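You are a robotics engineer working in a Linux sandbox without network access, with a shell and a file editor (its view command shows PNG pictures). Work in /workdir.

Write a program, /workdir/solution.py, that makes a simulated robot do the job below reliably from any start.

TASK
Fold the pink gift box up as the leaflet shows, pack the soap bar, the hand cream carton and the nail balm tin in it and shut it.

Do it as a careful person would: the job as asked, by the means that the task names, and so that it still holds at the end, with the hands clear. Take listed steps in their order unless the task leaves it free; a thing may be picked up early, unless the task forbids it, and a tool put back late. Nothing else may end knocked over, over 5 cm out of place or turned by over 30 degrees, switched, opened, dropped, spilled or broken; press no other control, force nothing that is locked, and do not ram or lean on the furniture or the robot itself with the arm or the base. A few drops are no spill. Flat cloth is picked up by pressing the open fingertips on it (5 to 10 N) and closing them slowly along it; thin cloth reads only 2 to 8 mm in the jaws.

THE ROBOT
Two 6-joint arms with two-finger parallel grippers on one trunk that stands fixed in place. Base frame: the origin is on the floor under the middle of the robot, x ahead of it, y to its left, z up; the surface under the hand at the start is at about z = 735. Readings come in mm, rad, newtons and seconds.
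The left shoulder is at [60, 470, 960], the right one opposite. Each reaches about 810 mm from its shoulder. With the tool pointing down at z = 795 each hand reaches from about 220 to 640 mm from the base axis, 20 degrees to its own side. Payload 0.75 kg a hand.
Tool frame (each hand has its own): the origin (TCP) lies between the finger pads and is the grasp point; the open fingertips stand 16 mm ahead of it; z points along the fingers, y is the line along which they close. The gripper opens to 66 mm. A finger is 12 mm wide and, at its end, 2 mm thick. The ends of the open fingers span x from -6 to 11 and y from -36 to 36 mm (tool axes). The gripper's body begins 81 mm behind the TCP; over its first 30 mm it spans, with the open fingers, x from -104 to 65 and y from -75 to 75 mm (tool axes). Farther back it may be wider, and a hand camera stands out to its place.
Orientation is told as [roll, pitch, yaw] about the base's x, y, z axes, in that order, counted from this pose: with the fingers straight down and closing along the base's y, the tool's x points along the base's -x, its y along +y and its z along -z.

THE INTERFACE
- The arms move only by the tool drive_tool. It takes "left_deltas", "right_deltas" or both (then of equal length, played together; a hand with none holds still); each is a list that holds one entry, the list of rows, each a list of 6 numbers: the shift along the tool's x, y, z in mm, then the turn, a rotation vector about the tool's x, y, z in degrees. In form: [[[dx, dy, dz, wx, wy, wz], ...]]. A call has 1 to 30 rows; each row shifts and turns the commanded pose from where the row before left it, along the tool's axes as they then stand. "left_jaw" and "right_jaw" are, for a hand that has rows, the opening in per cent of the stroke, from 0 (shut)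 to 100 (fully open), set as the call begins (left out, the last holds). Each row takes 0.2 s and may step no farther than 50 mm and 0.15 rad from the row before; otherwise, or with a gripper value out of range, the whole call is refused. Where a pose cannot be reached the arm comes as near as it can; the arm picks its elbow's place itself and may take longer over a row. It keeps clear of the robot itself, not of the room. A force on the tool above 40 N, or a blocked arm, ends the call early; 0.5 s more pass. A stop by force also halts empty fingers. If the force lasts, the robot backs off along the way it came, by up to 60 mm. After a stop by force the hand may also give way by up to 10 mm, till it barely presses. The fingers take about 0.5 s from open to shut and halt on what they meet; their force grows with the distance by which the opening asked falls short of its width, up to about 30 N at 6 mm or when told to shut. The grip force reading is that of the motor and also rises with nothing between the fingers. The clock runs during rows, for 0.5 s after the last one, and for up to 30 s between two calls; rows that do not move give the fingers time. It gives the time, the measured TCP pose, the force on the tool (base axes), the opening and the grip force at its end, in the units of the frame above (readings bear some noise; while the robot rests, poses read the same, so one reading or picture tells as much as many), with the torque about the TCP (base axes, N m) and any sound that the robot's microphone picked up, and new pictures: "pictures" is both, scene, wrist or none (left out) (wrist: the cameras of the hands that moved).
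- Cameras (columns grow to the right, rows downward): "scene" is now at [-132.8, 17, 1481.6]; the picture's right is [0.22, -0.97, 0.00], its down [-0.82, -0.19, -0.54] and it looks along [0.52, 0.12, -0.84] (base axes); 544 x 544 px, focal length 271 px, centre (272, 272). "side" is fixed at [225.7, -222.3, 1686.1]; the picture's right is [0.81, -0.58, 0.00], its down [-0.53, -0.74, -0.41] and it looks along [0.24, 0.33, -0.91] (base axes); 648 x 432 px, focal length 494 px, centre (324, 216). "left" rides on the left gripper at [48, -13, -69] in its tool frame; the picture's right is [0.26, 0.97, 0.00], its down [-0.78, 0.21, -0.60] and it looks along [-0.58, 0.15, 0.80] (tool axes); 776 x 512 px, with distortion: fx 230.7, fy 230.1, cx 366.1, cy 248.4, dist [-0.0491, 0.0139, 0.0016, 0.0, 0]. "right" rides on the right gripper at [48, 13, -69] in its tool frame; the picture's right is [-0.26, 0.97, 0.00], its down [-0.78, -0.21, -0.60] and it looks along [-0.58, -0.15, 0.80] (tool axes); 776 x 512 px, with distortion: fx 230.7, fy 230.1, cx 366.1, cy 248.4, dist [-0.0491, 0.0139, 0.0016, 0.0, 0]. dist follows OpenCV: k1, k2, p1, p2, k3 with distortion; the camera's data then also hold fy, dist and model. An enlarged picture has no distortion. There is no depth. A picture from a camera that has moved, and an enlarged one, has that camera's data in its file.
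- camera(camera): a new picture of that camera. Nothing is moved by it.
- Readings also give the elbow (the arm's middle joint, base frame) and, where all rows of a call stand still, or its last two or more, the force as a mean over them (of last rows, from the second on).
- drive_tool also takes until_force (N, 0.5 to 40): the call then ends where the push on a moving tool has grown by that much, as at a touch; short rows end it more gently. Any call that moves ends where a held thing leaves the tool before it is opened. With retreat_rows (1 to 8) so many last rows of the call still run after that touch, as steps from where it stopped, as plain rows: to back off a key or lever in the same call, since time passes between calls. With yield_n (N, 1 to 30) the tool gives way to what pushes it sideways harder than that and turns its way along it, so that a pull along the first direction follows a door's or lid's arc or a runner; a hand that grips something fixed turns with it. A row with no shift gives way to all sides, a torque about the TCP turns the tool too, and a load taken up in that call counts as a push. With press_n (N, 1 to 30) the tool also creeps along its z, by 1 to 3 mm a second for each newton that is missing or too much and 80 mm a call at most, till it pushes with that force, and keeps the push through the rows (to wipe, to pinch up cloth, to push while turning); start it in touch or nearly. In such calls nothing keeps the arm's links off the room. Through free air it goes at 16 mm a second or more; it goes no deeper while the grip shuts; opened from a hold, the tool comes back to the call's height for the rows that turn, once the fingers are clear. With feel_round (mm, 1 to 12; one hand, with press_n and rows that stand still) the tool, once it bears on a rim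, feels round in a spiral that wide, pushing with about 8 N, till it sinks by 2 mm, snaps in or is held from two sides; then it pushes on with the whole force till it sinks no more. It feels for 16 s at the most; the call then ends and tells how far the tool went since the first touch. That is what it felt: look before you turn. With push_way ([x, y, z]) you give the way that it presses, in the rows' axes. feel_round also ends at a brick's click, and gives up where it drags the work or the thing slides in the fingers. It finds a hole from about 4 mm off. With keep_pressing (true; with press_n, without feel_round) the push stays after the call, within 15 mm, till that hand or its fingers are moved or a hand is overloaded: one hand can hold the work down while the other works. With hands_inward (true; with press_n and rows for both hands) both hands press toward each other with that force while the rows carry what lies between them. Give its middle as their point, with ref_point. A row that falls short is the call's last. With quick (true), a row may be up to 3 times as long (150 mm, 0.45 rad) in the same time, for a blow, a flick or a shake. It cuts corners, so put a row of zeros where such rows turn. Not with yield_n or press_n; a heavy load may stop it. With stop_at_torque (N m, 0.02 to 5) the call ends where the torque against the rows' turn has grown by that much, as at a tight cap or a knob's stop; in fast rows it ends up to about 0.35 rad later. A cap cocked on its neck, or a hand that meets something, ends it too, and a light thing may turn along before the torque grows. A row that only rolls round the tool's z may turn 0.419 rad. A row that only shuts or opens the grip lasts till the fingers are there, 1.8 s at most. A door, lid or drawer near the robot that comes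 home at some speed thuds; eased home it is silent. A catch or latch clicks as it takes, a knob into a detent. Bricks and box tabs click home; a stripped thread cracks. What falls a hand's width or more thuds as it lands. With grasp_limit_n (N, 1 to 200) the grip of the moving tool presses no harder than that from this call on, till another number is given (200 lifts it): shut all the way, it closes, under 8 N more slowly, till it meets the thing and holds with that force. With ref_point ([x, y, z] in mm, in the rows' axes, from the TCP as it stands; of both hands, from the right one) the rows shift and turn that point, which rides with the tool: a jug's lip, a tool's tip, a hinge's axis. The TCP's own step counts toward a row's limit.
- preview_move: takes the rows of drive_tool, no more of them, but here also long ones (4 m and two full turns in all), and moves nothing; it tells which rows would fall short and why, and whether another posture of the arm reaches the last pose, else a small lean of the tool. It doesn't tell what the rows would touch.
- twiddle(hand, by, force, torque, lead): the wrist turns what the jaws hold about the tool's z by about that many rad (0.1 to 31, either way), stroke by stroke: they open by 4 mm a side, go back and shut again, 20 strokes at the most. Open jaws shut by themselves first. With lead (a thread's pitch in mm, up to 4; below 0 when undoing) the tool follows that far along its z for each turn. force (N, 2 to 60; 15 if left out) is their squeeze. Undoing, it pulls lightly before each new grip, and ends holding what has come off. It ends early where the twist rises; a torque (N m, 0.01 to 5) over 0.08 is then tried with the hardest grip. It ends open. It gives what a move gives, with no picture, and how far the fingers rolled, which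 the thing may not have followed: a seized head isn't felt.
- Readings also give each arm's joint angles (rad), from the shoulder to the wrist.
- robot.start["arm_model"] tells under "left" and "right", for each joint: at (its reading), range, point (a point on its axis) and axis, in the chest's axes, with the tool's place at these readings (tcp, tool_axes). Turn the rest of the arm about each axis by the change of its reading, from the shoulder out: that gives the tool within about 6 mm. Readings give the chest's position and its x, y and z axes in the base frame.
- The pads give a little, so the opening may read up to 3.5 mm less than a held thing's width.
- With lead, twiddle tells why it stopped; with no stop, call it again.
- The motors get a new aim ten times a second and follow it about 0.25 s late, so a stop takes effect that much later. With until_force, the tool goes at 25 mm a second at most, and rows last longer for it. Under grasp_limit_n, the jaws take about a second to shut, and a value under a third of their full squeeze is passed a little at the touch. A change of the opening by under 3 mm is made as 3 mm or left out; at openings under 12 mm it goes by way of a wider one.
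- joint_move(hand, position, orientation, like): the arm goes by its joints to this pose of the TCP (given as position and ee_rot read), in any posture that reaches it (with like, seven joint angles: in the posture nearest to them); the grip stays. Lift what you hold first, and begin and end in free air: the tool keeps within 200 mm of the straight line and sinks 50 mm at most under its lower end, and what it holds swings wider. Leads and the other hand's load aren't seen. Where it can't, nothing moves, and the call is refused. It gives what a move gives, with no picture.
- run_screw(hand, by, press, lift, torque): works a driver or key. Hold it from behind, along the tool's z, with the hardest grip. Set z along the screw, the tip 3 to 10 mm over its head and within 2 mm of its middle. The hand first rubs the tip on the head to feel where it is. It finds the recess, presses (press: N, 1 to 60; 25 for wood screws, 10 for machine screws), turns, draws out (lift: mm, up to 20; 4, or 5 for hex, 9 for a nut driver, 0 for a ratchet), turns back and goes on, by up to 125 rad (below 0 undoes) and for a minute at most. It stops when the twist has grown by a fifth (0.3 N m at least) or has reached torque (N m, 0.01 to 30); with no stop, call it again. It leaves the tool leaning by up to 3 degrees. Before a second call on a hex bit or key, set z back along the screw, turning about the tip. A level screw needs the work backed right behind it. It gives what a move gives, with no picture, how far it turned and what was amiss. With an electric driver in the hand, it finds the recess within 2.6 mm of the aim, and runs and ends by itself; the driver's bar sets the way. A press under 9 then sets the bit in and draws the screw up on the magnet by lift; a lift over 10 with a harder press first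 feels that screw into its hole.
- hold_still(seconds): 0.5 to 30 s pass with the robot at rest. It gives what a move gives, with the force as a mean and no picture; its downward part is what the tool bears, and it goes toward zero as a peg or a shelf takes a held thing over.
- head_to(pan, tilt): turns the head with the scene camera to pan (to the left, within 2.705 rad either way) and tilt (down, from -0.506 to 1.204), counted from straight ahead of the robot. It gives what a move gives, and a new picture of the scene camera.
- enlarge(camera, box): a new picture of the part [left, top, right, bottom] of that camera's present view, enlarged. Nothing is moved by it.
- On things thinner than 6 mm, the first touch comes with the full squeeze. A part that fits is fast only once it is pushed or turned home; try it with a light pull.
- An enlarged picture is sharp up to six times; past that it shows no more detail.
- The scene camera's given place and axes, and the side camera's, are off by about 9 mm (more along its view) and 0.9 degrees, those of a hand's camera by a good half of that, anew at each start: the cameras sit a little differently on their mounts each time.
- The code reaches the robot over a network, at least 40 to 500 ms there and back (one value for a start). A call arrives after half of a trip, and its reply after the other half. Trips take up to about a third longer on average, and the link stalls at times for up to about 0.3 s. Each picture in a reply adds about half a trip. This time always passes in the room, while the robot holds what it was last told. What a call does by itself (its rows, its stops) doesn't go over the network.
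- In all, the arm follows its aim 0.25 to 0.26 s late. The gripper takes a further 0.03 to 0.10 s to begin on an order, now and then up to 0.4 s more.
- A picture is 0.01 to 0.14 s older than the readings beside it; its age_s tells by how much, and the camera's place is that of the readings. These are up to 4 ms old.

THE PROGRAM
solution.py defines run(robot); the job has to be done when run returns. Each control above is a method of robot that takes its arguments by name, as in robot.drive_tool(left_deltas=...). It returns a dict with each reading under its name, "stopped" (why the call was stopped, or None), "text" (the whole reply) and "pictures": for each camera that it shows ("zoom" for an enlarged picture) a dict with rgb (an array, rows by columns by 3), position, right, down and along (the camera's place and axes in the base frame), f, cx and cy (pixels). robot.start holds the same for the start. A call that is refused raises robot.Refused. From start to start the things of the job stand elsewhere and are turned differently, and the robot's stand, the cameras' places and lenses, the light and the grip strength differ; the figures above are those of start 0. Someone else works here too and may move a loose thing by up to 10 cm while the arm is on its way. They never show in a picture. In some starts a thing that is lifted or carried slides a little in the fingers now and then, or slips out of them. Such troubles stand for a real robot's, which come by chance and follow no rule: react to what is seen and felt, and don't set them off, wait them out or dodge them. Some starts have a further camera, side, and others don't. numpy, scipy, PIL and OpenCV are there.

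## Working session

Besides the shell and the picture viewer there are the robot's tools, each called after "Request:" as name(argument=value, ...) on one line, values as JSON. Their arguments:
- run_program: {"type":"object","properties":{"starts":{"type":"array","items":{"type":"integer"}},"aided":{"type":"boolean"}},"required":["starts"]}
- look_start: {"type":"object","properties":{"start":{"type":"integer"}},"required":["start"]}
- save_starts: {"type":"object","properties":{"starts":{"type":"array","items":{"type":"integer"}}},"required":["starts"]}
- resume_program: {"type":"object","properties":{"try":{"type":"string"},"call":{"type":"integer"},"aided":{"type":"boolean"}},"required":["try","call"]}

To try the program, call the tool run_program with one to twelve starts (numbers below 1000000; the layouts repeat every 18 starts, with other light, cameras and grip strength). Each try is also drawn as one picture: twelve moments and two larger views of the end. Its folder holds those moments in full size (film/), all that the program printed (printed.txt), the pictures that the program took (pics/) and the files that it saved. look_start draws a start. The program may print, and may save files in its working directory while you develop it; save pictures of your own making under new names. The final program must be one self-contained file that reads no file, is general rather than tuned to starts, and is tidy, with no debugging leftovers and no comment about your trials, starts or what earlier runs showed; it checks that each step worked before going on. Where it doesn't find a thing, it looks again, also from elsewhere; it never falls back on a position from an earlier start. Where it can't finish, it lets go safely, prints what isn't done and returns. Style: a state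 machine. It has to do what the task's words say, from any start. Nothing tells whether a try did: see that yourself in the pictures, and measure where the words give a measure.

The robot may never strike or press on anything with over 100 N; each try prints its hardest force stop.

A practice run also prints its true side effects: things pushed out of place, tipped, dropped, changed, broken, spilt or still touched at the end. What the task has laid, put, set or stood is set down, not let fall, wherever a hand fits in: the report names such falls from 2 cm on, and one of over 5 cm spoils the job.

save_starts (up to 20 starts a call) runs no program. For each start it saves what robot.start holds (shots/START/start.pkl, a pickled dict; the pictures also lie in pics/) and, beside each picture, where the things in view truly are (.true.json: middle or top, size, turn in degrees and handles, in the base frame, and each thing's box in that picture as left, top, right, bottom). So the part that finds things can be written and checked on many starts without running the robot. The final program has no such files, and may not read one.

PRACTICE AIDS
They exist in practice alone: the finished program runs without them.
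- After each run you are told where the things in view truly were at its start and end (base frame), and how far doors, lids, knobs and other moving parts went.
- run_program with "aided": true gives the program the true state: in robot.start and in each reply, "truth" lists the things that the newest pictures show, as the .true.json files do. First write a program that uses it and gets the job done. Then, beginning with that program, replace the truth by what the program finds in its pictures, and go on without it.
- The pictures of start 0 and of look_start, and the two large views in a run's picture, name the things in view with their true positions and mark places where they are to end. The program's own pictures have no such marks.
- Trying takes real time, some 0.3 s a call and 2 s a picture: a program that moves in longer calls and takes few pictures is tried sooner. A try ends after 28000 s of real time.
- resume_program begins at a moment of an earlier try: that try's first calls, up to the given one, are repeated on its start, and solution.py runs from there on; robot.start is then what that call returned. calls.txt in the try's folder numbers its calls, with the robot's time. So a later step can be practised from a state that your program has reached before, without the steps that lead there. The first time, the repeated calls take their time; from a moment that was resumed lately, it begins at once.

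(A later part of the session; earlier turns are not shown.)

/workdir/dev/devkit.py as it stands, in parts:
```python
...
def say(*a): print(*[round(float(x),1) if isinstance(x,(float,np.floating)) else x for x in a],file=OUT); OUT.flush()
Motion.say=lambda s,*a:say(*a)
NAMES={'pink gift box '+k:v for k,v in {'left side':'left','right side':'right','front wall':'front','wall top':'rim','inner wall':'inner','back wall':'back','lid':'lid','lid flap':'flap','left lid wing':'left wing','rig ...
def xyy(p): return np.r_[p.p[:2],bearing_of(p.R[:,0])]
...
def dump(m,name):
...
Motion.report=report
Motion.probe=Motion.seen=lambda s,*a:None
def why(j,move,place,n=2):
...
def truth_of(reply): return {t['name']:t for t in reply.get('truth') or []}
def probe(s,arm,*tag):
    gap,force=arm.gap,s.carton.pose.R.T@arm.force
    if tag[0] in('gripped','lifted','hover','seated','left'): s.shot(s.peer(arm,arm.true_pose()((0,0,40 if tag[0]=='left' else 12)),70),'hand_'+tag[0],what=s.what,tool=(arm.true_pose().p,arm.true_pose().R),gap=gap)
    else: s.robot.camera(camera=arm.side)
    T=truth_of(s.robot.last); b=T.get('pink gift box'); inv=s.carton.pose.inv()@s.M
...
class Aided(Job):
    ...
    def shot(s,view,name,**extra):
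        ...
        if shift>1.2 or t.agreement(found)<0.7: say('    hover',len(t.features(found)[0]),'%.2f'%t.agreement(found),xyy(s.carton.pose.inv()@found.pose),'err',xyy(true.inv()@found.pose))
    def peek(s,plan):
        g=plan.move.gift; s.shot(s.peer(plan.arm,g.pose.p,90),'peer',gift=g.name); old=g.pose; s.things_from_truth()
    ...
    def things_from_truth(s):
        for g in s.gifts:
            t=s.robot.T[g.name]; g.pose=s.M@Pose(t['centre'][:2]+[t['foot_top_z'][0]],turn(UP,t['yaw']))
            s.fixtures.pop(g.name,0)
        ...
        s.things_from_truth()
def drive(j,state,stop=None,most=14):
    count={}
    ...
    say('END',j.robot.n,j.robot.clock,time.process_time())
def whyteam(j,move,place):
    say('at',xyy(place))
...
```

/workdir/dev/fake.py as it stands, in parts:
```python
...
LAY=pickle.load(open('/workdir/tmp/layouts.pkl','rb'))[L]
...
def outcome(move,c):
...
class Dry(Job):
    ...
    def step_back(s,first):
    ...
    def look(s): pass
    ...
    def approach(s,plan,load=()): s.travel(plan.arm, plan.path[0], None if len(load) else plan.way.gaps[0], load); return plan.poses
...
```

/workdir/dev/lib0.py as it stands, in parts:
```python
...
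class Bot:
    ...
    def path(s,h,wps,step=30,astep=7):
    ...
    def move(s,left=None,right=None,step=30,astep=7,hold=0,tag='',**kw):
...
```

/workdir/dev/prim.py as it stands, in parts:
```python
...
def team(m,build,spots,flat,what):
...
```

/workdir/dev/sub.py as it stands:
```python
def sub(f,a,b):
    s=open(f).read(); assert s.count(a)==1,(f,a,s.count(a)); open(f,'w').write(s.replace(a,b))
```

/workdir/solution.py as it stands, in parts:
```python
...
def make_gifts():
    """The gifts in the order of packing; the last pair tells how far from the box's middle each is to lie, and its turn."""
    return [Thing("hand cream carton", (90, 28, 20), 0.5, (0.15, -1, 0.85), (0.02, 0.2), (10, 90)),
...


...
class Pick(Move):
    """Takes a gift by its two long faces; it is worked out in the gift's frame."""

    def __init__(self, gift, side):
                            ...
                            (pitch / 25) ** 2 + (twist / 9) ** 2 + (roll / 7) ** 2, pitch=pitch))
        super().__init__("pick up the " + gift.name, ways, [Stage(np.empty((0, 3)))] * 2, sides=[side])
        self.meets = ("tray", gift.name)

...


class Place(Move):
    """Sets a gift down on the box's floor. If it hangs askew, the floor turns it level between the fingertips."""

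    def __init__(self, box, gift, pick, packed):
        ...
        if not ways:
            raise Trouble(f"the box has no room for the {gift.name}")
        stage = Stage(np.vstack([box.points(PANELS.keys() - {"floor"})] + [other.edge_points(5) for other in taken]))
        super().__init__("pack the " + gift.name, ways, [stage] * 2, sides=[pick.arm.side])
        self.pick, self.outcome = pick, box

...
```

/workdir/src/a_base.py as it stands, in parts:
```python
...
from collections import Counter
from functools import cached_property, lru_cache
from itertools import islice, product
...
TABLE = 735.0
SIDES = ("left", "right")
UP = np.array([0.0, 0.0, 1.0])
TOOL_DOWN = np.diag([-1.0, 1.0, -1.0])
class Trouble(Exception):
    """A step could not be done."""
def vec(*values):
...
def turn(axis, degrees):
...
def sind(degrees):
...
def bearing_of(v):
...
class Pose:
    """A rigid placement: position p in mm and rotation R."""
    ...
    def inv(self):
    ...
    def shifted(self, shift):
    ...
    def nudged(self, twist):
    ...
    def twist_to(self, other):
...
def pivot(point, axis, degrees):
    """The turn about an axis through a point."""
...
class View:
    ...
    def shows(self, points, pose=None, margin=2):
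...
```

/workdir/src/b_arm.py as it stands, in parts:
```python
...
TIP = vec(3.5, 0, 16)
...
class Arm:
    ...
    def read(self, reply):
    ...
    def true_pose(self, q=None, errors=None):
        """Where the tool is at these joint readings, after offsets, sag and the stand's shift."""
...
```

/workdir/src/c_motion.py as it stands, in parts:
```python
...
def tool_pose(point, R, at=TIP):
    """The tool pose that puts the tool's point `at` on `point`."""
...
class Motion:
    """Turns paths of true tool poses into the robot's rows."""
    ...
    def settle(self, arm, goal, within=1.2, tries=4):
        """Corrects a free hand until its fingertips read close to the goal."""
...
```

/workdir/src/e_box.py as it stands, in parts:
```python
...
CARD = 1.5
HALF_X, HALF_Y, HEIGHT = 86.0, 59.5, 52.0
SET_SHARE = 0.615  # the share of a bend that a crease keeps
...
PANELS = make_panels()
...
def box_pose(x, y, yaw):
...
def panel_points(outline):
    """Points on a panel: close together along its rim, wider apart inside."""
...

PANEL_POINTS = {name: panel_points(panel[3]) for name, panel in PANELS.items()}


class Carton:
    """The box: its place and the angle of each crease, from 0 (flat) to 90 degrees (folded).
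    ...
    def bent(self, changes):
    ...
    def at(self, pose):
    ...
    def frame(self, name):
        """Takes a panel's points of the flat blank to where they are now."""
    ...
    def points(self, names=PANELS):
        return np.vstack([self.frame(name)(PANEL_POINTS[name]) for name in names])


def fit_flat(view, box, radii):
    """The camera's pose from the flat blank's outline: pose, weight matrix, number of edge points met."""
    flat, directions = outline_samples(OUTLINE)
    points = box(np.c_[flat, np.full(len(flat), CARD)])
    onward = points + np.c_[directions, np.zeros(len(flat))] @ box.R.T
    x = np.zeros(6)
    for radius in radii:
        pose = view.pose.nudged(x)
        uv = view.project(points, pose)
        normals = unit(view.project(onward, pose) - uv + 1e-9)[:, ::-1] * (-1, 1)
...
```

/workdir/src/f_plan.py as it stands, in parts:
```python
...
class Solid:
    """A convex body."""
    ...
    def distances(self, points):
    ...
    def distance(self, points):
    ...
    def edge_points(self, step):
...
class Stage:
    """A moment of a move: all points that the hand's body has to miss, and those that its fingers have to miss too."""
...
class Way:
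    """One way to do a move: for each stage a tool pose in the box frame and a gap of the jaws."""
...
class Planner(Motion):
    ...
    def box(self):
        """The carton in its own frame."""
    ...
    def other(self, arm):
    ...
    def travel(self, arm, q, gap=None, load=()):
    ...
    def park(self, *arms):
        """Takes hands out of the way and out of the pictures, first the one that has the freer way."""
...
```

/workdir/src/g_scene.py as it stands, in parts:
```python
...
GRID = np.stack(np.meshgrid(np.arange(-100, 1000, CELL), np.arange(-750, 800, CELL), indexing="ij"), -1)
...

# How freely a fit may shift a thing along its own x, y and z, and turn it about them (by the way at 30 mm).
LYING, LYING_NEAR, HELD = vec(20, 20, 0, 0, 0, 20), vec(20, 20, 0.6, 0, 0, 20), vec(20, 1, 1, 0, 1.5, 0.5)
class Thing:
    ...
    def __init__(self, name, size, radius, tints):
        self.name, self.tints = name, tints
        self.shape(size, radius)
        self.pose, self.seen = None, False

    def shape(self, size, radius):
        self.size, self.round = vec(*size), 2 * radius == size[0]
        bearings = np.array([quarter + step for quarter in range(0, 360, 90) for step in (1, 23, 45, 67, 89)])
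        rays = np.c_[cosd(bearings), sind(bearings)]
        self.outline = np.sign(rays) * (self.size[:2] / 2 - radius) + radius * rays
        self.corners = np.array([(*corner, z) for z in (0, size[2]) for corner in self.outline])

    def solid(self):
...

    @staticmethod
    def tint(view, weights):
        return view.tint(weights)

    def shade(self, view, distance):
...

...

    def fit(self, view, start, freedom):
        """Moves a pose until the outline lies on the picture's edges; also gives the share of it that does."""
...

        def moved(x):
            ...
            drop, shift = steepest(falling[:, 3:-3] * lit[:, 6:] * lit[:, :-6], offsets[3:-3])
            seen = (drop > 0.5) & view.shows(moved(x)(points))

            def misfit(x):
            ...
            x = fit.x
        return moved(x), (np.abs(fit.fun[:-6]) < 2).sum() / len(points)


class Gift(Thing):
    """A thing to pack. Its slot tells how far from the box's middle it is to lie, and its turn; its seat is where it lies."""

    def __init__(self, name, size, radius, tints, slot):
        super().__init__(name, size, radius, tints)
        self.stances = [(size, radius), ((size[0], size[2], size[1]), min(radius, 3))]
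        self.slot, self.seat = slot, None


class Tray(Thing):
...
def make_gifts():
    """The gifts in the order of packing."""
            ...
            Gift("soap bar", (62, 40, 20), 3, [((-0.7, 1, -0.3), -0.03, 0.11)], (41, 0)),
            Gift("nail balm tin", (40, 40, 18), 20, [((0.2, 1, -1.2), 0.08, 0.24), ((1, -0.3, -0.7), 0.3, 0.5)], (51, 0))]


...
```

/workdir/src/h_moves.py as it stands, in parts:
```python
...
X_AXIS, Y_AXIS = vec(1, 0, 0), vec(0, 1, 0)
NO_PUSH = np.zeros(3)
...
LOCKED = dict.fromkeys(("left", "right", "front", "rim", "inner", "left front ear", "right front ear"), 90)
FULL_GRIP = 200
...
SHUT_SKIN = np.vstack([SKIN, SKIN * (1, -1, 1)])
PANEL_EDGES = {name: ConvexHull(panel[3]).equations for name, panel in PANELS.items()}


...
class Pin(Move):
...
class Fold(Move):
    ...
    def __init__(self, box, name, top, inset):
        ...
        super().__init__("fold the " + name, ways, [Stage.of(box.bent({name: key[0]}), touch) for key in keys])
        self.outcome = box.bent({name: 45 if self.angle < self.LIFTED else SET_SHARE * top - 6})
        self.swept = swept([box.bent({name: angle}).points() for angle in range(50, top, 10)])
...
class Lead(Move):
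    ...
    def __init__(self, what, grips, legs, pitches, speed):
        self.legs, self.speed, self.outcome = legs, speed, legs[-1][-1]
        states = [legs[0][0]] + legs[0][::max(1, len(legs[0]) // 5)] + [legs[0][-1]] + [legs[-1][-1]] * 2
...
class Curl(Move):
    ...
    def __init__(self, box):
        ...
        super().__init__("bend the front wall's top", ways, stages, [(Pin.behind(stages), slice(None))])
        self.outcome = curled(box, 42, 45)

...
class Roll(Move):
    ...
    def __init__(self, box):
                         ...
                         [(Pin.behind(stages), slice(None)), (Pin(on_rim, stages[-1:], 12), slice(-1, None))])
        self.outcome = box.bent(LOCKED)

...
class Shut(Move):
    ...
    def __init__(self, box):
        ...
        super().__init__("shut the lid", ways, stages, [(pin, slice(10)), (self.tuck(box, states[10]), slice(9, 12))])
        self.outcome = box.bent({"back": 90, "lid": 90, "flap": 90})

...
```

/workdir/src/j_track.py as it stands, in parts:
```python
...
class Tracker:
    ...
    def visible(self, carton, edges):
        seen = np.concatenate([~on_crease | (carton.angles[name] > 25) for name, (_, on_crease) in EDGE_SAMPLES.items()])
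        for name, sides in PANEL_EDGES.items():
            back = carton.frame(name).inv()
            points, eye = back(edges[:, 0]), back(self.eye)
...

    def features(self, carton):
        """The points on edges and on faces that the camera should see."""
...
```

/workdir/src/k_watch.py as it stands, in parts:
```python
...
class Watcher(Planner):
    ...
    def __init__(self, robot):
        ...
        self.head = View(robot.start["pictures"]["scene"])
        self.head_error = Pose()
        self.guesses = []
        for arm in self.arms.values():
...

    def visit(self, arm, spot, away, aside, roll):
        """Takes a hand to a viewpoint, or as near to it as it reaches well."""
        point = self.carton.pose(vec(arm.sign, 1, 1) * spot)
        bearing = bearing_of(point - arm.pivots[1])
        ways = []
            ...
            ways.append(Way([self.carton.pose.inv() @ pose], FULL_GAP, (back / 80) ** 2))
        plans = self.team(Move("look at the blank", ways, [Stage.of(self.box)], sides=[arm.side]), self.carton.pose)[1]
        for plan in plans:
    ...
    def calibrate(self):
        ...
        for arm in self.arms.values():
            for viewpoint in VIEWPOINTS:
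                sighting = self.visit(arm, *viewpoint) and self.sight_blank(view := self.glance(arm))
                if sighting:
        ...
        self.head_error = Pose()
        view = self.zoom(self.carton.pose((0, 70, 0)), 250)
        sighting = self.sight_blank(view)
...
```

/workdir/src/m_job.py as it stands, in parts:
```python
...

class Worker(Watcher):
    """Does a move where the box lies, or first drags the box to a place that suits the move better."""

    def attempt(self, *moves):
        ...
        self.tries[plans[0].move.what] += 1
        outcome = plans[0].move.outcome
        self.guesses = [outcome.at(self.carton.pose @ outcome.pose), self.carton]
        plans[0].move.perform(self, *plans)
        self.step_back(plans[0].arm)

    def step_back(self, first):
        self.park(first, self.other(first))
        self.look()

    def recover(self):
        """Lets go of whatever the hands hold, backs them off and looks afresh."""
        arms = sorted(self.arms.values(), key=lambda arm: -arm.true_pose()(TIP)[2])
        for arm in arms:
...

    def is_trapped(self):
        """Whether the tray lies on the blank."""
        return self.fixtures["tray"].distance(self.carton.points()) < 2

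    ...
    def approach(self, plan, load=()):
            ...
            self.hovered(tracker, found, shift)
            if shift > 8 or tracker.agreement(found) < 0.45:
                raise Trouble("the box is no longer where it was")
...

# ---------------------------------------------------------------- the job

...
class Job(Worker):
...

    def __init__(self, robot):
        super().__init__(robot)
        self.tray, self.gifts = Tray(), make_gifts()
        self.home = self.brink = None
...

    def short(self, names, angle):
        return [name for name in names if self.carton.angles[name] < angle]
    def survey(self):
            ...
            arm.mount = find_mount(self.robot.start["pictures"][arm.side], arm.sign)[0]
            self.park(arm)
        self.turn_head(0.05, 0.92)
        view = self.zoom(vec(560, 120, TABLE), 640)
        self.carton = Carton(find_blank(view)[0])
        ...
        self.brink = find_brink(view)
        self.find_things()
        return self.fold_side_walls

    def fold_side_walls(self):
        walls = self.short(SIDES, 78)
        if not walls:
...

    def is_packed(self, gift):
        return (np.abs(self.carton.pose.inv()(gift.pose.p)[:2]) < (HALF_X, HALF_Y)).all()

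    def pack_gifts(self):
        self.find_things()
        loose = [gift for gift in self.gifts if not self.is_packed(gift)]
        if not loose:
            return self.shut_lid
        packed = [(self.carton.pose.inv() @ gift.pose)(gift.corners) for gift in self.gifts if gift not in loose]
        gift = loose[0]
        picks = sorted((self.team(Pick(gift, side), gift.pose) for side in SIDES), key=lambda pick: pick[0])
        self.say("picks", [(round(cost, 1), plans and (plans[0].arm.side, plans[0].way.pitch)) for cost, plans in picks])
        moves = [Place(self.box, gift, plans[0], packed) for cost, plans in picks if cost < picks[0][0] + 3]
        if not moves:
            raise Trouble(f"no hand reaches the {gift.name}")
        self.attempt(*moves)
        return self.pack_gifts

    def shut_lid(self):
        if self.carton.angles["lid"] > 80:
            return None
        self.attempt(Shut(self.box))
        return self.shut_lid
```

View /workdir/tmp/a.png

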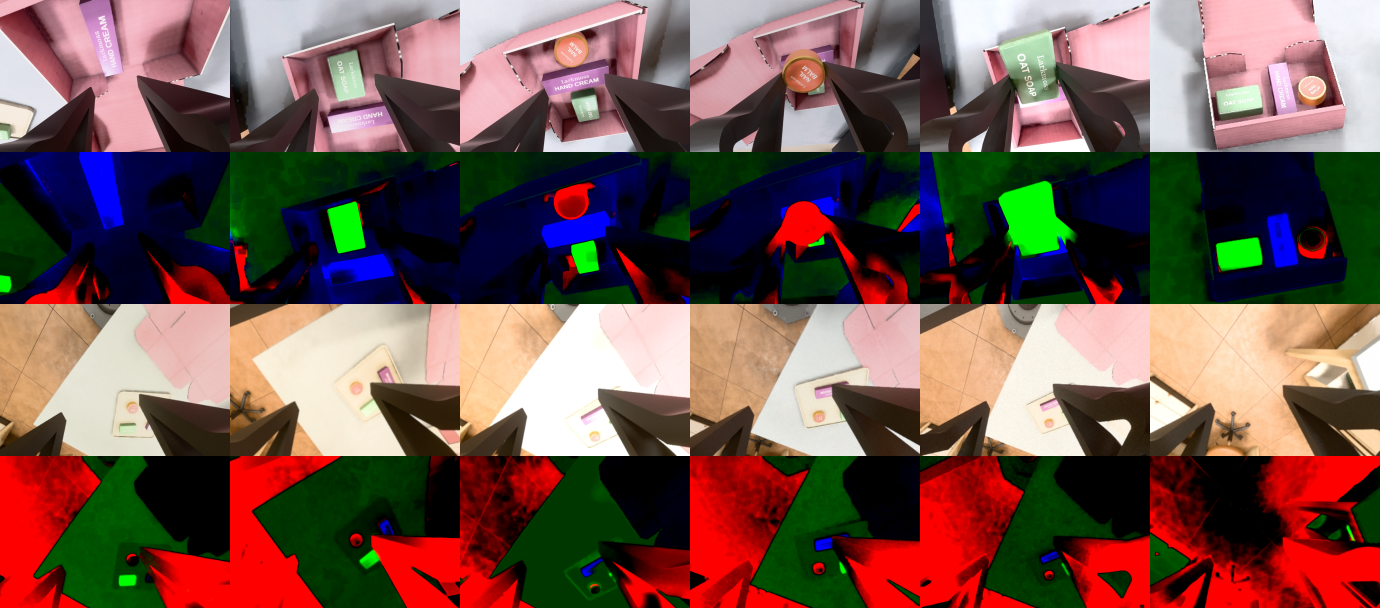

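```bash
cd /workdir && cat > src/l_find.py <<'E'


class Finder(Watcher):
    """Keeps track of the tray and the gifts."""

    def __init__(self, robot):
        super().__init__(robot)
        self.tray, self.gifts, self.brink = Tray(), make_gifts(), None

    def is_in_box(self, pose):
        return (np.abs(self.carton.pose.inv()(pose.p)[:2]) < (HALF_X, HALF_Y)).all()

    def grounded(self, thing, pose):
        """The pose with its foot on what lies under it."""
        on_tray = thing is not self.tray and (np.abs(self.tray.pose.inv()(pose.p)) < self.tray.size / 2)[:2].all()
        foot = TRAY_FLOOR if on_tray else CARD * self.is_in_box(pose)
        return box_pose(*pose.p[:2], bearing_of(pose.R[:, 0])).shifted(foot * UP)

    def measure(self, thing, view, guess, freedom=LYING):
        """Fits a thing near a guess, flat or tipped on its side, and tells whether it is there."""
        def fit(stance, yaw):
            thing.stand(stance)
            start = self.grounded(thing, guess @ Pose(R=turn(UP, yaw)))
            pose, share = thing.fit(view, start, freedom, self.carton)
            return share - 0.15 * stance, stance, pose
        before, fits = thing.stance, [fit(0, 0)]
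        if fits[0][0] < 0.7 and thing is not self.tray:
            fits += [fit(1, yaw) for yaw in range(0, 180, 30 if thing.round else 180)]
        share, stance, pose = max(fits, key=lambda found: found[0])
        self.measured(thing, view, guess, fits)
        thing.seen = share > 0.4
        thing.stand(stance if thing.seen else before)
        if thing.seen:
            self.record(thing, pose)
        return thing.seen

    def record(self, thing, pose):
        """A thing in the box goes where the box goes; any other is in the way."""
        thing.pose, thing.seat = pose, self.carton.pose.inv() @ pose if self.is_in_box(pose) else None
        self.fixtures[thing.name] = thing.solid()
        if thing.seat:
            del self.fixtures[thing.name]

    def search(self, thing, view):
        """Where on the table a view shows a thing, or None."""
        clear = self.fixtures["easel"].distances(np.dstack([GRID, np.full(GRID.shape[:2], TABLE + 10)])) > 10
        pose, score = thing.search(view, clear & (self.brink > 16) & (GRID[..., 0] < 800))
        self.say("search", thing.name, xyy(pose), "%.2f" % score)
        return pose if score > 0.35 else None

    def find_things(self):
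        """Looks over the table, and takes a close look at what has moved or lies in the box."""
        wide = self.zoom(vec(500, 0, TABLE), 560)
        for thing in [self.tray] + self.gifts:
            known, found = self.carton.pose @ thing.seat if thing.seat else thing.pose, self.search(thing, wide)
            if thing.seen and found and not thing.seat and thing.distance(known, found) < 14:
                continue
            thing.seen = any(self.measure(thing, self.zoom(guess.p, thing.size[0]), guess)
                             for guess in ((known, found) if thing.seat else (found, known)) if guess)

    def seek(self, gift):
        """Looks for a gift with the hand cameras: where it was, in the box, and along the platform that hides the near table."""
        for point in [gift.pose.p, self.carton.pose.p] + [vec(330, y, TABLE) for y in (-250, 0, 250)]:
            for arm in sorted(self.arms.values(), key=lambda arm: -arm.sign * point[1]):
                if self.visit(arm, point + 150 * UP, 0, 0, 0):
                    found = self.search(gift, self.glance(arm))
                    found = found and self.measure(gift, self.peer(arm, found.p, 75), found)
                    self.park(arm)
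                    if found:
                        return
                    break
        raise Trouble(f"the {gift.name} is nowhere to be seen")

    def grip_offset(self, arm, gift, held):
        """How far from its middle a gift is gripped, along its length; `held` is its planned pose in the tool frame."""
        tool = arm.true_pose()
        view = self.peer(arm, tool(TIP), gift.size[0] / 2 + 20)
        pose, share = gift.fit(view, tool @ held, HELD)
        self.measured(gift, view, tool @ held, [(share, 0, pose)])
        return np.clip(pose.inv()(tool(TIP))[0], -14, 14) if share > 0.35 else 0.0
E
cat > src/i_pack.py <<'E'


# ---------------------------------------------------------------- packing moves

GRASP_HEIGHT = 9.5
GENTLE_GRIP = 6
FLOOR_SPACE = np.array([(-73, -46), (73, 52)])  # what the lid's wings and flap leave free


def grasp_pose(pitch):
    return tool_pose(GRASP_HEIGHT * UP, turn(Y_AXIS, pitch) @ TOOL_DOWN)


def inside_points(box, packed):
    """Points on the box's walls and on the gifts in it."""
    return np.vstack([box.points(PANELS.keys() - {"floor"})] + [solid.edge_points(5) for solid in packed])


class Pick(Move):
    """Takes a gift by its two long faces; it is worked out in the gift's frame."""

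    def __init__(self, gift, side, shunned):
        self.gift, ways = gift, []
        yaws = product(range(0, 360, 15), [0]) if gift.round else product((0, 180), range(-24, 25, 8))
        for (yaw, twist), pitch, roll in product(yaws, range(-52, 53, 4), (-10, -5, 0, 5, 10)):
            pose = pivot(GRASP_HEIGHT * UP, UP, yaw + twist) @ pivot(GRASP_HEIGHT * UP, X_AXIS, roll) @ grasp_pose(pitch)
            hover = pose.shifted((HEIGHT + 18) * UP) if gift.seat else drawn_back(pose, 25).shifted(28 * UP)
            ways.append(Way([hover, pose], gift.size[1] + (10 if gift.seat else 20),
                            (pitch / 25) ** 2 + (twist / (3 if gift.seat else 9)) ** 2 + (roll / 7) ** 2, pitch=pitch))
        super().__init__("pick up the " + gift.name, ways, [Stage(gift.pose.inv()(shunned))] * 2, sides=[side])
        self.meets = ("tray", gift.name)

    def perform(self, job, plan):
        arm, gift = plan.arm, self.gift
        job.travel(arm, plan.path[0], plan.way.gaps[0])
        view = job.peer(arm, gift.pose(10 * UP), gift.size[0] / 2 + 28)
        if not job.measure(gift, view, gift.pose, LYING_NEAR) or np.linalg.norm(gift.pose(30 * X_AXIS) - plan.place(30 * X_AXIS)) > 16:
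            raise Trouble(f"the {gift.name} is no longer where it was")
        plan.place = gift.pose
        hover, grasp = plan.poses
        above = grasp.nudged(0.4 * grasp.twist_to(hover))
        job.move(arm, hover, above, speed=10, free=True)
        job.settle(arm, above, tries=2)
        job.move(arm, grasp, speed=5)
        job.move(arm, jaw=0, rest=9, grasp_limit_n=GENTLE_GRIP)
        job.probe(arm, "gripped")
        gift.seen = False
        if abs(arm.gap - gift.size[1]) > 11:
            raise Trouble(f"the {gift.name} isn't between the jaws")
        arm.laden, gift.seat = True, None
        job.fixtures.pop(gift.name, None)
        job.move(arm, grasp.shifted(12 * UP), speed=4)
        job.move(arm, hover, speed=8)

    @staticmethod
    def set_down(job, plan):
        """Lowers a gift from a plan's first pose to its second, lets it go and rises again."""
        arm, (hover, seat) = plan.arm, plan.poses
        job.move(arm, hover, seat.shifted(26 * UP), speed=8)
        job.settle(arm, seat.shifted(26 * UP), tries=2)
        job.move(arm, seat.shifted(-0.5 * UP), speed=3)
        job.probe(arm, "seated")
        arm.laden = False
        job.move(arm, jaw=plan.way.gaps[1], rest=4)
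        job.move(arm, seat.shifted(20 * UP), speed=5, rest=0)
        job.move(arm, hover, speed=12, grasp_limit_n=FULL_GRIP)


class Place(Move):
    """Sets a gift down on the box's floor. If it hangs askew, the floor turns it level between the fingertips."""

    def __init__(self, box, gift, pick, packed):
        self.gift, ways = gift, []
        rim = panel_points(gift.outline) + GRASP_HEIGHT * UP
        pitches = [pitch for pitch in range(-32, 33, 8) if abs(pitch - pick.way.pitch) <= 32]
        for x, y, yaw in product(range(-54, 55, 2), (-22, -10, 2, 14, 26), range(0, 360, 90)):
            seat = Pose((x, y, CARD), turn(UP, yaw))
            spot = seat(rim)
            if (np.clip(spot[:, :2], *FLOOR_SPACE) == spot[:, :2]).all() and all(other.distance(spot) > 2.5 for other in packed):
                astray = ((abs(x) - gift.slot[0]) / 2) ** 2 + ((y - 2) / 25) ** 2 + 9 * (yaw % 180 != gift.slot[1])
                for pitch in pitches:
                    tilt, pose = abs(pitch - pick.way.pitch), seat @ grasp_pose(pitch)
                    ways.append(Way([pose.shifted((HEIGHT + 16 + gift.size[0] / 2 * sind(tilt)) * UP), pose], gift.size[1] + 8,
                                    12 * astray / (astray + 8) + (tilt / 20) ** 2, seat=seat))
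        if not ways:
            raise Trouble(f"the box has no room for the {gift.name}")
        super().__init__("pack the " + gift.name, ways, [Stage(inside_points(box, packed))] * 2, sides=[pick.arm.side])
        self.pick, self.outcomes = pick, [box]

    def perform(self, job, plan):
        arm, gift, held = plan.arm, self.gift, grasp_pose(self.pick.way.pitch).inv()
        load = held(Solid(gift.corners).edge_points(12))
        try:
            self.pick.move.perform(job, self.pick)
            job.approach(plan, load)
            seat = plan.place @ plan.way.seat
            plan.place = plan.place.shifted(job.grip_offset(arm, gift, held) * seat.R[:, 0])
            Pick.set_down(job, plan)
            job.record(gift, seat)
        finally:
            arm.laden = arm.laden and arm.gap > gift.size[1] - 12
            if arm.laden:
                job.move(arm, arm.true_pose().shifted(max(0, TABLE + 100 - arm.true_pose()(TIP)[2]) * UP), speed=8)
                job.travel(arm, self.pick.path[0], None, load)
                Pick.set_down(job, self.pick)
E
cat > tmp/ed.py <<'E'
import sys,re; sys.path.insert(0,'dev')
from sub import sub
f='src/g_scene.py'
sub(f,'''        self.name, self.tints = name, tints
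        self.shape(size, radius)
        self.pose, self.seen = None, False

    def shape(self, size, radius):
        self.size, self.round = vec(*size), 2 * radius == size[0]
''','''        self.name, self.tints = name, tints
        self.stances = [(size, radius), ((size[0], size[2], size[1]), min(radius, 3))]
        self.stand(0)
        self.pose, self.seat, self.seen = None, None, False

    def stand(self, stance):
        """Lays it flat (0) or on its side (1)."""
        size, radius = self.stances[stance]
        self.stance, self.size, self.round = stance, vec(*size), 2 * radius == size[0]
''')
sub(f,'''    @staticmethod
    def tint(view, weights):
        return view.tint(weights)
''','''    def distance(self, one, other):
        """How far its outline at one pose is from that at another."""
        return cdist(one(self.corners)[:, :2], other(self.corners)[:, :2]).min(1).max()

    @staticmethod
    def tint(view, weights):
        return view.tint(weights)
''')
sub(f,'def fit(self, view, start, freedom):','def fit(self, view, start, freedom, carton=None):')
sub(f,'''            seen = (drop > 0.5) & view.shows(moved(x)(points))
''','''            beside = moved(x)(points) + 2 / scale * normals @ view.pose.R[:, :2].T
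            in_sight = view.shows(beside) & (carton.unhidden(beside + 2 * UP, view.pose.p) if carton else True)
            seen = (drop > 0.5) & in_sight
''')
sub(f,'(np.abs(fit.fun[:-6]) < 2).sum() / len(points)','(np.abs(fit.fun[:-6]) < 1.5).sum() / max(36, in_sight.sum())')
sub(f,'''        self.stances = [(size, radius), ((size[0], size[2], size[1]), min(radius, 3))]
        self.slot, self.seat = slot, None
''','''        self.slot = slot
''')
sub(f,"is to lie, and its turn; its seat is where it lies.","is to lie, and its turn.")
sub(f,'[((0.2, 1, -1.2), 0.08, 0.24), ((1, -0.3, -0.7), 0.3, 0.5)], (51, 0)','[((0.2, 1, -1.2), 0.07, 0.23), ((1, -0.3, -0.7), 0.22, 0.46)], (50, 0)')
sub(f,'(41, 0)','(40, 0)')
sub(f,'# How freely a fit','TRAY_FLOOR = 4.0\n# How freely a fit')
f='src/e_box.py'
sub(f,'''PANEL_POINTS = {name: panel_points(panel[3]) for name, panel in PANELS.items()}
''','''PANEL_POINTS = {name: panel_points(panel[3]) for name, panel in PANELS.items()}
PANEL_EDGES = {name: ConvexHull(panel[3]).equations for name, panel in PANELS.items()}
''')
sub(f,'''        return np.vstack([self.frame(name)(PANEL_POINTS[name]) for name in names])
''','''        return np.vstack([self.frame(name)(PANEL_POINTS[name]) for name in names])

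    def unhidden(self, points, eye):
        """Which points no panel hides from an eye."""
        seen = np.ones(len(points), bool)
        for name, sides in PANEL_EDGES.items():
            back = self.frame(name).inv()
            local, source = back(points), back(eye)
            hits = local[:, :2] + (source - local)[:, :2] * (local[:, 2:] / (local[:, 2:] - source[2]))
            seen &= (local[:, 2] * np.sign(source[2]) > -0.5) | (hits @ sides[:, :2].T + sides[:, 2] > 1.5).any(1)
        return seen
''')
f='src/j_track.py'
s=open(f).read(); a,b=s.index('        for name, sides in PANEL_EDGES.items():\n            back'),s.index('    def features')
open(f,'w').write(s[:a]+'        return seen & carton.unhidden(edges[:, 0], self.eye) & self.unhidden(edges[:, 0])\n\n'+s[b:])
f='src/h_moves.py'
sub(f,'PANEL_EDGES = {name: ConvexHull(panel[3]).equations for name, panel in PANELS.items()}\n','')
sub(f,'self.outcome = box.bent({name: 45 if self.angle < self.LIFTED else SET_SHARE * top - 6})','self.outcomes = [box.bent({name: 46 if self.angle < self.LIFTED else SET_SHARE * top - 5})]')
sub(f,'self.outcome = legs, speed, legs[-1][-1]','self.outcomes = legs, speed, legs[-1][-1:]')
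sub(f,'self.outcome = curled(box, 42, 45)','self.outcomes = [curled(box, 42, 45)]')
sub(f,'self.outcome = box.bent(LOCKED)','self.outcomes = [box.bent(LOCKED), curled(box, 52, 104)]')
sub(f,'self.outcome = box.bent({"back": 90, "lid": 90, "flap": 90})','''self.outcomes = [box.bent({"back": 90, "lid": 90, "flap": 90})] \\
            + [box.bent({"back": 52, "lid": sprung}) for sprung in (5, 30, 50)]''')
f='src/k_watch.py'
sub(f,'''    def visit(self, arm, spot, away, aside, roll):''','''    def visit(self, arm, point, away, aside, roll):''')
sub(f,'''        point = self.carton.pose(vec(arm.sign, 1, 1) * spot)
''','')
sub(f,'''            for viewpoint in VIEWPOINTS:
                sighting = self.visit(arm, *viewpoint) and''','''            for spot, *angles in VIEWPOINTS:
                sighting = self.visit(arm, self.carton.pose(vec(arm.sign, 1, 1) * spot), *angles) and''')
sub(f,'"look at the blank"','"look"')
f='src/m_job.py'
sub(f,'''class Worker(Watcher):
    """Does a move where the box lies, or first drags the box to a place that suits the move better."""
''','''class Worker(Finder):
    """Does a move where the box lies, or first drags the box to a place that suits the move better."""

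    def __init__(self, robot):
        super().__init__(robot)
        self.home, self.tries, self.alarmed = None, Counter(), False
''')
sub(f,'''        outcome = plans[0].move.outcome
        self.guesses = [outcome.at(self.carton.pose @ outcome.pose), self.carton]
        plans[0].move.perform(self, *plans)
''','''        self.guesses = [outcome.at(self.carton.pose @ outcome.pose) for outcome in plans[0].move.outcomes] + [self.carton]
        plans[0].move.perform(self, *plans)
        self.alarmed = False
''')
sub(f,'''        self.look()

    def recover''','''        self.look()
        if self.carton.angles["lid"] < 70:
            self.find_things()

    def recover''')
s=open(f).read(); a,b=s.index('    def recover'),s.index('    def is_trapped')
s=s[:a]+'''    def let_go(self):
        """Lets go of whatever the hands hold and backs them off; gives the higher hand."""
        arms = sorted(self.arms.values(), key=lambda arm: -arm.true_pose()(TIP)[2])
        for arm in arms:
            pose, arm.laden = arm.true_pose(), False
            if pose(TIP)[2] < TABLE + 180:
                self.move(arm, jaw=max(arm.gap + 8, 16), push=NO_PUSH, rest=3, grasp_limit_n=FULL_GRIP)
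                self.move(arm, drawn_back(pose, 35).shifted(25 * UP), speed=8)
        return arms[0]

'''+s[b:]
a,b=s.index('            if shift > 8 or tracker'),s.index('# ---------------------------------------------------------------- the job')
s=s[:a]+'''            if shift < 8 and tracker.agreement(found) > 0.45:
                self.carton = max((self.carton, found), key=tracker.score)
            elif not self.alarmed:
                self.alarmed = True
                raise Trouble("the box is no longer where it was")
        plan.place = self.carton.pose
        return plan.poses


'''+s[b:]
a,b=s.index('    def __init__(self, robot):\n        super().__init__(robot)\n        self.tray'),s.index('    def short')
s=s[:a]+s[b:]
a=s.index('    def is_packed')
s=s[:a]+'''    def is_packed(self, gift):
        """Whether a gift lies in the box, clear of where the lid's wings and flap go, as far as that could be mended."""
        if not gift.seat:
            return False
        corners = gift.seat(gift.corners)[:, :2]
        return np.abs(corners - np.clip(corners, *FLOOR_SPACE)).max() < 3.5 or self.tries["shift the " + gift.name] > 1

    def pack_gifts(self):
        for gift in self.gifts:
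            if not gift.seen:
                self.seek(gift)
        gift = next((gift for gift in self.gifts if not self.is_packed(gift)), None)
        if not gift:
            return self.shut_lid
        self.tries["shift the " + gift.name] += bool(gift.seat)
        packed = [Solid(other.seat(other.corners)) for other in self.gifts if other.seat and other is not gift]
        shunned = self.carton.pose(inside_points(self.box, packed))
        picks = sorted((self.team(Pick(gift, side, shunned), gift.pose) for side in SIDES), key=lambda pick: pick[0])
        self.say("picks", [(float(round(cost, 1)), plans and (plans[0].arm.side, plans[0].way.pitch)) for cost, plans in picks])
        moves = [Place(self.box, gift, plans[0], packed) for cost, plans in picks if cost < picks[0][0] + 3]
        if not moves:
            raise Trouble(f"no hand reaches the {gift.name}")
        self.attempt(*moves)
        return self.pack_gifts

    def shut_lid(self):
        self.attempt(Shut(self.box))
        if self.carton.angles["lid"] < 70:
            return self.pack_gifts
        return self.shut_lid if self.short(["back", "lid"], 82) else None


STEPS = {"survey": "finding the things", "fold_side_walls": "the side walls", "fold_ears": "the ears",
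         "fold_front_wall": "the front wall", "fold_back_wall": "the back wall", "fold_wings_and_flap": "the lid's wings and flap",
         "set_upright": "setting the box upright", "pack_gifts": "packing the gifts", "shut_lid": "shutting the lid"}
MOST_VISITS, MOST_TROUBLES = 30, 7


def run(robot):
    job = Job(robot)
    state, trouble, visits, troubles = job.survey, None, Counter(), Counter()
    while state and visits[state] < MOST_VISITS and troubles[state] < MOST_TROUBLES:
        visits[state] += 1
        try:
            if trouble and state != job.survey:
                job.step_back(job.let_go())
            state, trouble = state(), None
        except (Trouble, robot.Refused) as error:
            trouble = error
            troubles[state] += 1
    if state:
        with suppress(Trouble, robot.Refused):
            first = job.let_go()
            job.park(first, job.other(first))
        left = list(STEPS.values())[list(STEPS).index(state.__name__):]
        print(f"Not done: {', '.join(left)} ({trouble or 'a step kept failing'}).")
    else:
        print("The box is folded, packed and shut.")
'''
open(f,'w').write(s)
sub(f,'''            self.park(arm)
        self.turn_head(0.05, 0.92)
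''','''            arm.errors = np.zeros_like(arm.errors)
        self.park(*self.arms.values())
        self.head_error = Pose()
        self.turn_head(0.05, 0.92)
''')
sub(f,'''        self.find_things()
        return self.fold_side_walls
''','''        self.find_things()
        if not all(thing.seen for thing in self.gifts):
            raise Trouble("not all of the gifts are to be seen")
        return self.fold_side_walls
''')
sub('src/k_watch.py','''        self.head_error = Pose()
        view = self.zoom(self.carton''','''        view = self.zoom(self.carton''')
sub('src/a_base.py','from functools','from contextlib import suppress\nfrom functools')
E
python3 tmp/ed.py; grep -n "errors\|laden" src/b_arm.py; cat dev/fake.py dry.sh; cat dev/e2.py
```

```text
16:    """Kinematics of one arm, the errors of its readings and the friction lag of its joints."""
28:        self.errors = np.zeros(len(ERROR_SPREAD))
31:        self.laden = False
63:    def true_pose(self, q=None, errors=None):
66:        errors = self.errors if errors is None else errors
71:        pose = self.frames(q + errors[:6] + np.r_[0, errors[12:16] * sag, 0])[0]
72:        stand = rot(errors[9:12])
73:        return Pose(self.pivots[1] + errors[6:9] + stand @ (pose.p - self.pivots[1]), stand @ pose.R)
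75:    def camera_pose(self, q=None, errors=None):
76:        errors = self.errors if errors is None else errors
77:        return self.true_pose(q, errors) @ self.mount.nudged(errors[16:])
100:        stand = rot(self.errors[9:12])
102:        d = (p - self.pivots[1] - self.errors[6:9]) @ stand - np.linalg.norm(self.tool.p - self.pivots[4]) * R[..., 2]
118:        q = np.stack([q, q * vec(1, 1, 1, 1, -1, 1) + vec(0, 0, 0, np.pi, 0, np.pi)]) - self.errors[:6]
# dry run of the plan on a kinematic stand-in: fake.py layout...
import sys,pickle,glob,os,numpy as np
os.environ['OMP_NUM_THREADS']='1'
sys.path.insert(0,'/workdir/tmp'); from truth import start
L=int(sys.argv[1]); os.makedirs(f'/tmp/fake/{L}',exist_ok=True); os.chdir(f'/tmp/fake/{L}')
for f in sorted(glob.glob('/workdir/src/[a-z]_*.py'))+['/workdir/dev/devkit.py']: exec(compile(open(f).read(),f,'exec'))
LAY=pickle.load(open('/workdir/tmp/layouts.pkl','rb'))[L]
class Fake:
    class Refused(Exception): pass
    def __init__(s,i): s.start=start(i); s.n=0; s.clock=0
def outcome(move,c):
    w=move.what; a=c.angles
    if isinstance(move,Fold): n=w[9:]; return c.bent({n:44 if a[n]<39 else 0.615*move.top-4})
    if isinstance(move,Lead):
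        e=move.legs[-1][-1]
        if 'ear' in w: return c.bent({w[9:]:87})
        if 'front' in w: return c.bent({'front':33})
        return Carton(c.pose@e.pose,e.angles)
    if isinstance(move,Curl): return curled(c,42,45)
    if isinstance(move,Roll): return curled(c,90,180)
    if isinstance(move,Shut): return c.bent(dict(back=90,lid=90,flap=90))
    return c
class Dry(Job):
    def play(s,arm,path,push=None,jaw=None,rest=1,free=False,**o):
        if len(path): arm.q=np.array(path[-1]); arm.q_goal=arm.q.copy()
        if jaw is not None: arm.gap=max(jaw,34*(o.get('grasp_limit_n')==GENTLE_GRIP))
        s.robot.n+=1; s.robot.clock+=0.2*(len(path)+rest)+0.8
    def wait(s,t): s.robot.clock+=t
    def report(s,plans): report(s,plans); s.did=plans[0]; s.before=s.carton
    def step_back(s,first):
        s.carton=s.guesses[0]; super().step_back(first)
        if isinstance(s.did.move,Place):
            P=s.did.poses[1]; s.did.move.gift.pose=Pose(P(TIP)-9*UP,turn(UP,bearing_of(P.R[:,1])+90))
    def look(s): pass
    def peek(s,p): pass
    def approach(s,plan,load=()): s.travel(plan.arm, plan.path[0], None if len(load) else plan.way.gaps[0], load); return plan.poses
    def find_things(s):
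        for g in s.gifts+[s.tray]:
            g.pose=g.pose or box_pose(*LAY['things'][g.name]).shifted(UP*4*(g is not s.tray))
            if not s.is_packed(g): s.fixtures[g.name]=g.solid()
def make():
    j=Dry(Fake(L)); j.carton=Carton(box_pose(*LAY['box'])); j.home=j.carton.pose; j.brink=LAY['brink']
    j.fixtures['easel']=Solid(box_pose(*LAY['easel'])(EASEL)); j.find_things()
    for a in j.arms.values(): j.park(a)
    return j
if __name__=='__main__':
    j=make(); state=j.fold_side_walls
    try:
        for _ in range(60):
            state=state()
            if not state: say('DONE',j.robot.n,j.robot.clock,time.process_time()); break
    except Exception: say(traceback.format_exc()[-700:])
#!/bin/bash
export OMP_NUM_THREADS=1 OPENBLAS_NUM_THREADS=1
echo ${@:-$(seq 0 17)} | tr ' ' '\n' | xargs -P2 -I{} timeout 900 python3 /workdir/dev/fake.py {}
def run(robot):
    def st(t,p): im=p['rgb']; say(t,round(im.mean(),1),round(100*(im.min(2)>248).mean()),np.percentile(im.mean(2),10).round(1))
    for k in range(5): st('full',robot.camera(camera='left')['pictures']['left'])
    for k in range(4): st('top',robot.enlarge(camera='left',box=[200,0,500,198])['pictures']['zoom'])
    for k in range(4): st('full',robot.camera(camera='left')['pictures']['left'])
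    for k in range(3): st('finger',robot.enlarge(camera='left',box=[0,400,150,500])['pictures']['zoom'])
    for k in range(3): st('full',robot.camera(camera='left')['pictures']['left'])
    for k in range(3): st('fullzoom',robot.enlarge(camera='left',box=[0,0,776,512])['pictures']['zoom'])
```

```bash
cd /workdir && cat > tmp/ed.py <<'E'
import sys,re; sys.path.insert(0,'dev')
from sub import sub
sub('src/m_job.py','''        if not all(thing.seen for thing in self.gifts):
            raise Trouble("not all of the gifts are to be seen")
''','')
sub('src/m_job.py','return self.fixtures["tray"].distance(self.carton.points()) < 2','return bool(self.tray.pose) and self.tray.solid().distance(self.carton.points()) < 2')
f='src/l_find.py'
sub(f,'''        on_tray = thing is not self.tray and (np.abs(self.tray.pose.inv()(pose.p)) < self.tray.size / 2)[:2].all()
''','''        tray = self.tray.pose if thing is not self.tray else None
        on_tray = tray and (np.abs(tray.inv()(pose.p)) < self.tray.size / 2)[:2].all()
''')
sub(f,'[gift.pose.p, self.carton.pose.p] +','[pose.p for pose in (gift.pose or self.tray.pose, self.carton.pose) if pose] \\\n                +')
f='dev/devkit.py'
s=open(f).read(); a,b=s.index('    def peek(s,plan)'),s.index('def drive')
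s=s[:a]+'''    def measured(s,g,view,guess,fits):
        t=truth_of(s.robot.last).get(g.name); M=s.M or Pose(); hand=view.size[0]>600
        if s.M: s.shot(view,'gift',name_=g.name,guess=(guess.p,guess.R),stance=g.stance,laden=any(a.laden for a in s.arms.values()))
        sh,st,p=max(fits,key=lambda f:f[0])
        say('     hand' if hand else '     scene',g.name[:4],*['%.2f'%f[0] for f in fits[:2]],*(['in box',xyy(s.carton.pose.inv()@p)] if s.is_in_box(p) else []),*(['moved',(guess.inv()@p).p] if hand else []),
            *(['err',p((0,0,g.size[2]/2))-M(t['centre']),0 if g.round else (xyy(p)[2]-xyy(M)[2]-t['yaw']+90)%180-90,t['tilt']] if t else []))
'''+s[b:]
a,b=s.index('def drive'),s.index('def whyteam')
s=s[:a]+'''def drive(j,state,stop=None,most=22):
    count={}; trouble=None
    while state and state.__name__!=stop:
        n=state.__name__; count[n]=count.get(n,0)+1
        if n!='survey' and not trouble: dump(j,n)
        if count[n]>most: say('GIVING UP in',n); return
        try:
            if trouble and n!='survey': j.step_back(j.let_go())
            state,trouble=state(),None
            if n=='survey': j.look()
        except (Trouble,j.robot.Refused) as e:
            say('TROUBLE',j.robot.n,e); count[n]+=4; trouble=e
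    say('END',j.robot.n,j.robot.clock,time.process_time())
'''+s[b:]
s=s.replace("Motion.probe=Motion.seen=lambda","Motion.measured=Motion.probe=Motion.seen=lambda")
s=s.replace("""    if tag[0] in('gripped','lifted','hover','seated','left'): s.shot(s.peer(arm,arm.true_pose()((0,0,40 if tag[0]=='left' else 12)),70),'hand_'+tag[0],what=s.what,tool=(arm.true_pose().p,arm.true_pose().R),gap=gap)
    else: s.robot.camera""","    s.robot.camera")
s=s.replace("Motion.say=lambda s,*a:say(*a)","Motion.say=lambda s,*a:None if a[0]=='search' and float(a[-1])>0.5 and s.robot.n>60 else say(*a)")
open(f,'w').write(s)
f='dev/fake.py'
s=open(f).read(); a,b=s.index('def outcome'),s.index('class Dry'); s=s[:a]+s[b:]
a,b=s.index("        if isinstance(s.did.move,Place)"),s.index('    def look'); s=s[:a]+s[b:]
s=s.replace("    def peek(s,p): pass\n","    def peer(s,*a): pass\n    def measure(s,*a): return True\n    def grip_offset(s,*a): return 0\n")
a,b=s.index("            g.pose=g.pose or"),s.index('def make'); s=s[:a]+"            s.record(g,s.carton.pose@g.seat if g.seat else g.pose or box_pose(*LAY['things'][g.name]).shifted(UP*4*(g is not s.tray))); g.seen=True\n"+s[b:]
open(f,'w').write(s)
E
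python3 tmp/ed.py; cat > tmp/g4.py <<'E'
import sys; sys.path.insert(0,'/workdir/tmp')
from trk import *
rng=np.random.default_rng(0)
for f in sorted(glob.glob('/workdir/runs/*/things_*')+glob.glob('/workdir/runs/*/peer_*')+glob.glob('/workdir/runs/*/hand_left*')+['/workdir/runs/048_start5/look_0680.pkl','/workdir/runs/048_start5/look_0690.pkl']):
    v,x=kept(f)
    if not x or 'M' not in x: continue
    M=Pose(*x['M']); c=Carton(box_pose(*x['box'][0]),x['box'][1]); row=[]
    for g in [Tray()]*('things' in f)+make_gifts():
        t=x['T'].get(g.name)
        if not t or x.get('gift',g.name)!=g.name: continue
        tr=M@Pose(t['centre'][:2]+[t['foot_top_z'][0]],turn(UP,t['yaw']))
        if 'things' in f: p,sc=g.search(v,np.linalg.norm(GRID-(480,-50),axis=2)<330); p.p[2]=tr.p[2]
        else: p,sc=tr.nudged(vec(4,-3,0,0,0,.05)),0
        q,sh=g.fit(v,p,LYING if v.size[0]<600 else LYING_NEAR,c); row+=[g.name[:4],'%.2f %.2f'%(sc,sh),(q.p-tr.p).round().astype(int)]
    print(f[14:-4].replace('_start',':'),*row)
E
python3 tmp/g4.py; time python3 dev/fake.py 5; tail -5 /tmp/fake/5/out.txt
```

```text
045:3/things_0046 hand 0.66 0.26 [ 6 -1  0] soap 0.51 0.82 [1 0 0] nail 0.77 1.00 [0 1 0]
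045:4/things_0046 hand 0.83 0.34 [ 5 -4  0] soap 0.73 0.59 [3 0 0] nail 0.79 1.00 [1 0 0]
045:5/things_0046 hand 0.72 0.49 [4 1 0] soap 0.50 0.82 [ 3 -1  0] nail 0.74 0.90 [1 0 0]
046:0/things_0047 hand 0.68 0.44 [ 7 -1  0] soap 0.39 0.00 [-362 -120    0] nail 0.78 0.99 [0 0 0]
046:3/things_0046 hand 0.66 0.29 [ 6 -1  0] soap 0.51 0.93 [2 0 0] nail 0.78 1.00 [0 1 0]
046:4/things_0047 hand 0.84 0.35 [ 5 -4  0] soap 0.73 0.69 [2 1 0] nail 0.78 1.00 [1 0 0]
046:7/things_0046 hand 0.75 0.42 [2 1 0] soap 0.72 0.86 [2 0 0] nail 0.74 1.00 [-1  0  0]
047:10/things_0046 hand 0.73 0.42 [3 1 0] soap 0.44 0.97 [ 2 -1  0] nail 0.76 0.94 [0 0 0]
047:4/things_0046 hand 0.82 0.38 [ 5 -3  0] soap 0.73 0.66 [2 1 0] nail 0.77 1.00 [1 0 0]
048:10/things_0046 hand 0.74 0.47 [1 0 0] soap 0.44 0.95 [ 1 -1  0] nail 0.76 0.96 [-1  0  0]
048:5/hand_left_0623 hand 0.00 0.94 [-1  0  3] soap 0.00 1.00 [ 20 -14  -9] nail 0.00 0.00 [ 4 -3  0]
048:5/hand_left_0651 hand 0.00 0.41 [-2  3  6] soap 0.00 0.97 [ 1  0 -7] nail 0.00 0.00 [ 4 -3  0]
048:5/hand_left_0678 hand 0.00 0.85 [2 1 0] soap 0.00 0.95 [  1   7 -11] nail 0.00 0.82 [ 2 -1  1]
048:5/look_0680 hand 0.00 0.95 [3 1 0] soap 0.00 0.35 [4 0 0] nail 0.00 0.39 [2 0 0]
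048:5/look_0690 hand 0.00 0.90 [2 1 0] soap 0.00 0.78 [0 1 0] nail 0.00 0.60 [2 0 0]
048:5/peer_0602 hand 0.00 1.00 [ 2  0 -3]
048:5/peer_0629 soap 0.00 1.00 [ 2  1 -4]
048:5/peer_0656 nail 0.00 0.84 [  2  -2 -10]
048:5/things_0046 hand 0.72 0.46 [3 1 0] soap 0.50 0.84 [ 3 -1  0] nail 0.73 0.91 [1 0 0]
048:5/things_0600 hand 0.73 0.53 [3 1 0] soap 0.48 0.82 [ 3 -1  0] nail 0.72 0.90 [1 0 0]
048:5/things_0626 hand 0.65 0.90 [3 1 0] soap 0.48 0.84 [ 3 -1  0] nail 0.73 0.93 [1 0 0]
048:5/things_0654 hand 0.65 0.87 [3 1 0] soap 0.69 0.30 [3 1 0] nail 0.71 0.89 [1 0 0]
048:5/things_0681 hand 0.68 0.68 [3 0 0] soap 0.69 0.29 [4 1 0] nail 0.40 0.04 [-29 124   0]
  File "/workdir/dev/devkit.py", line 48, in report
    if s.tally.count(s.what)>(12 if 'move the box'==s.what else 4 if isinstance(plans[0].move,Fold) else 2): raise RuntimeError('too many tries')
                                                                                                             ^^^^^^^^^^^^^^^^^^^^^^^^^^^^^^^^^^^^
RuntimeError: too many tries

real	0m14.156s
user	0m16.791s
sys	0m0.880s
```

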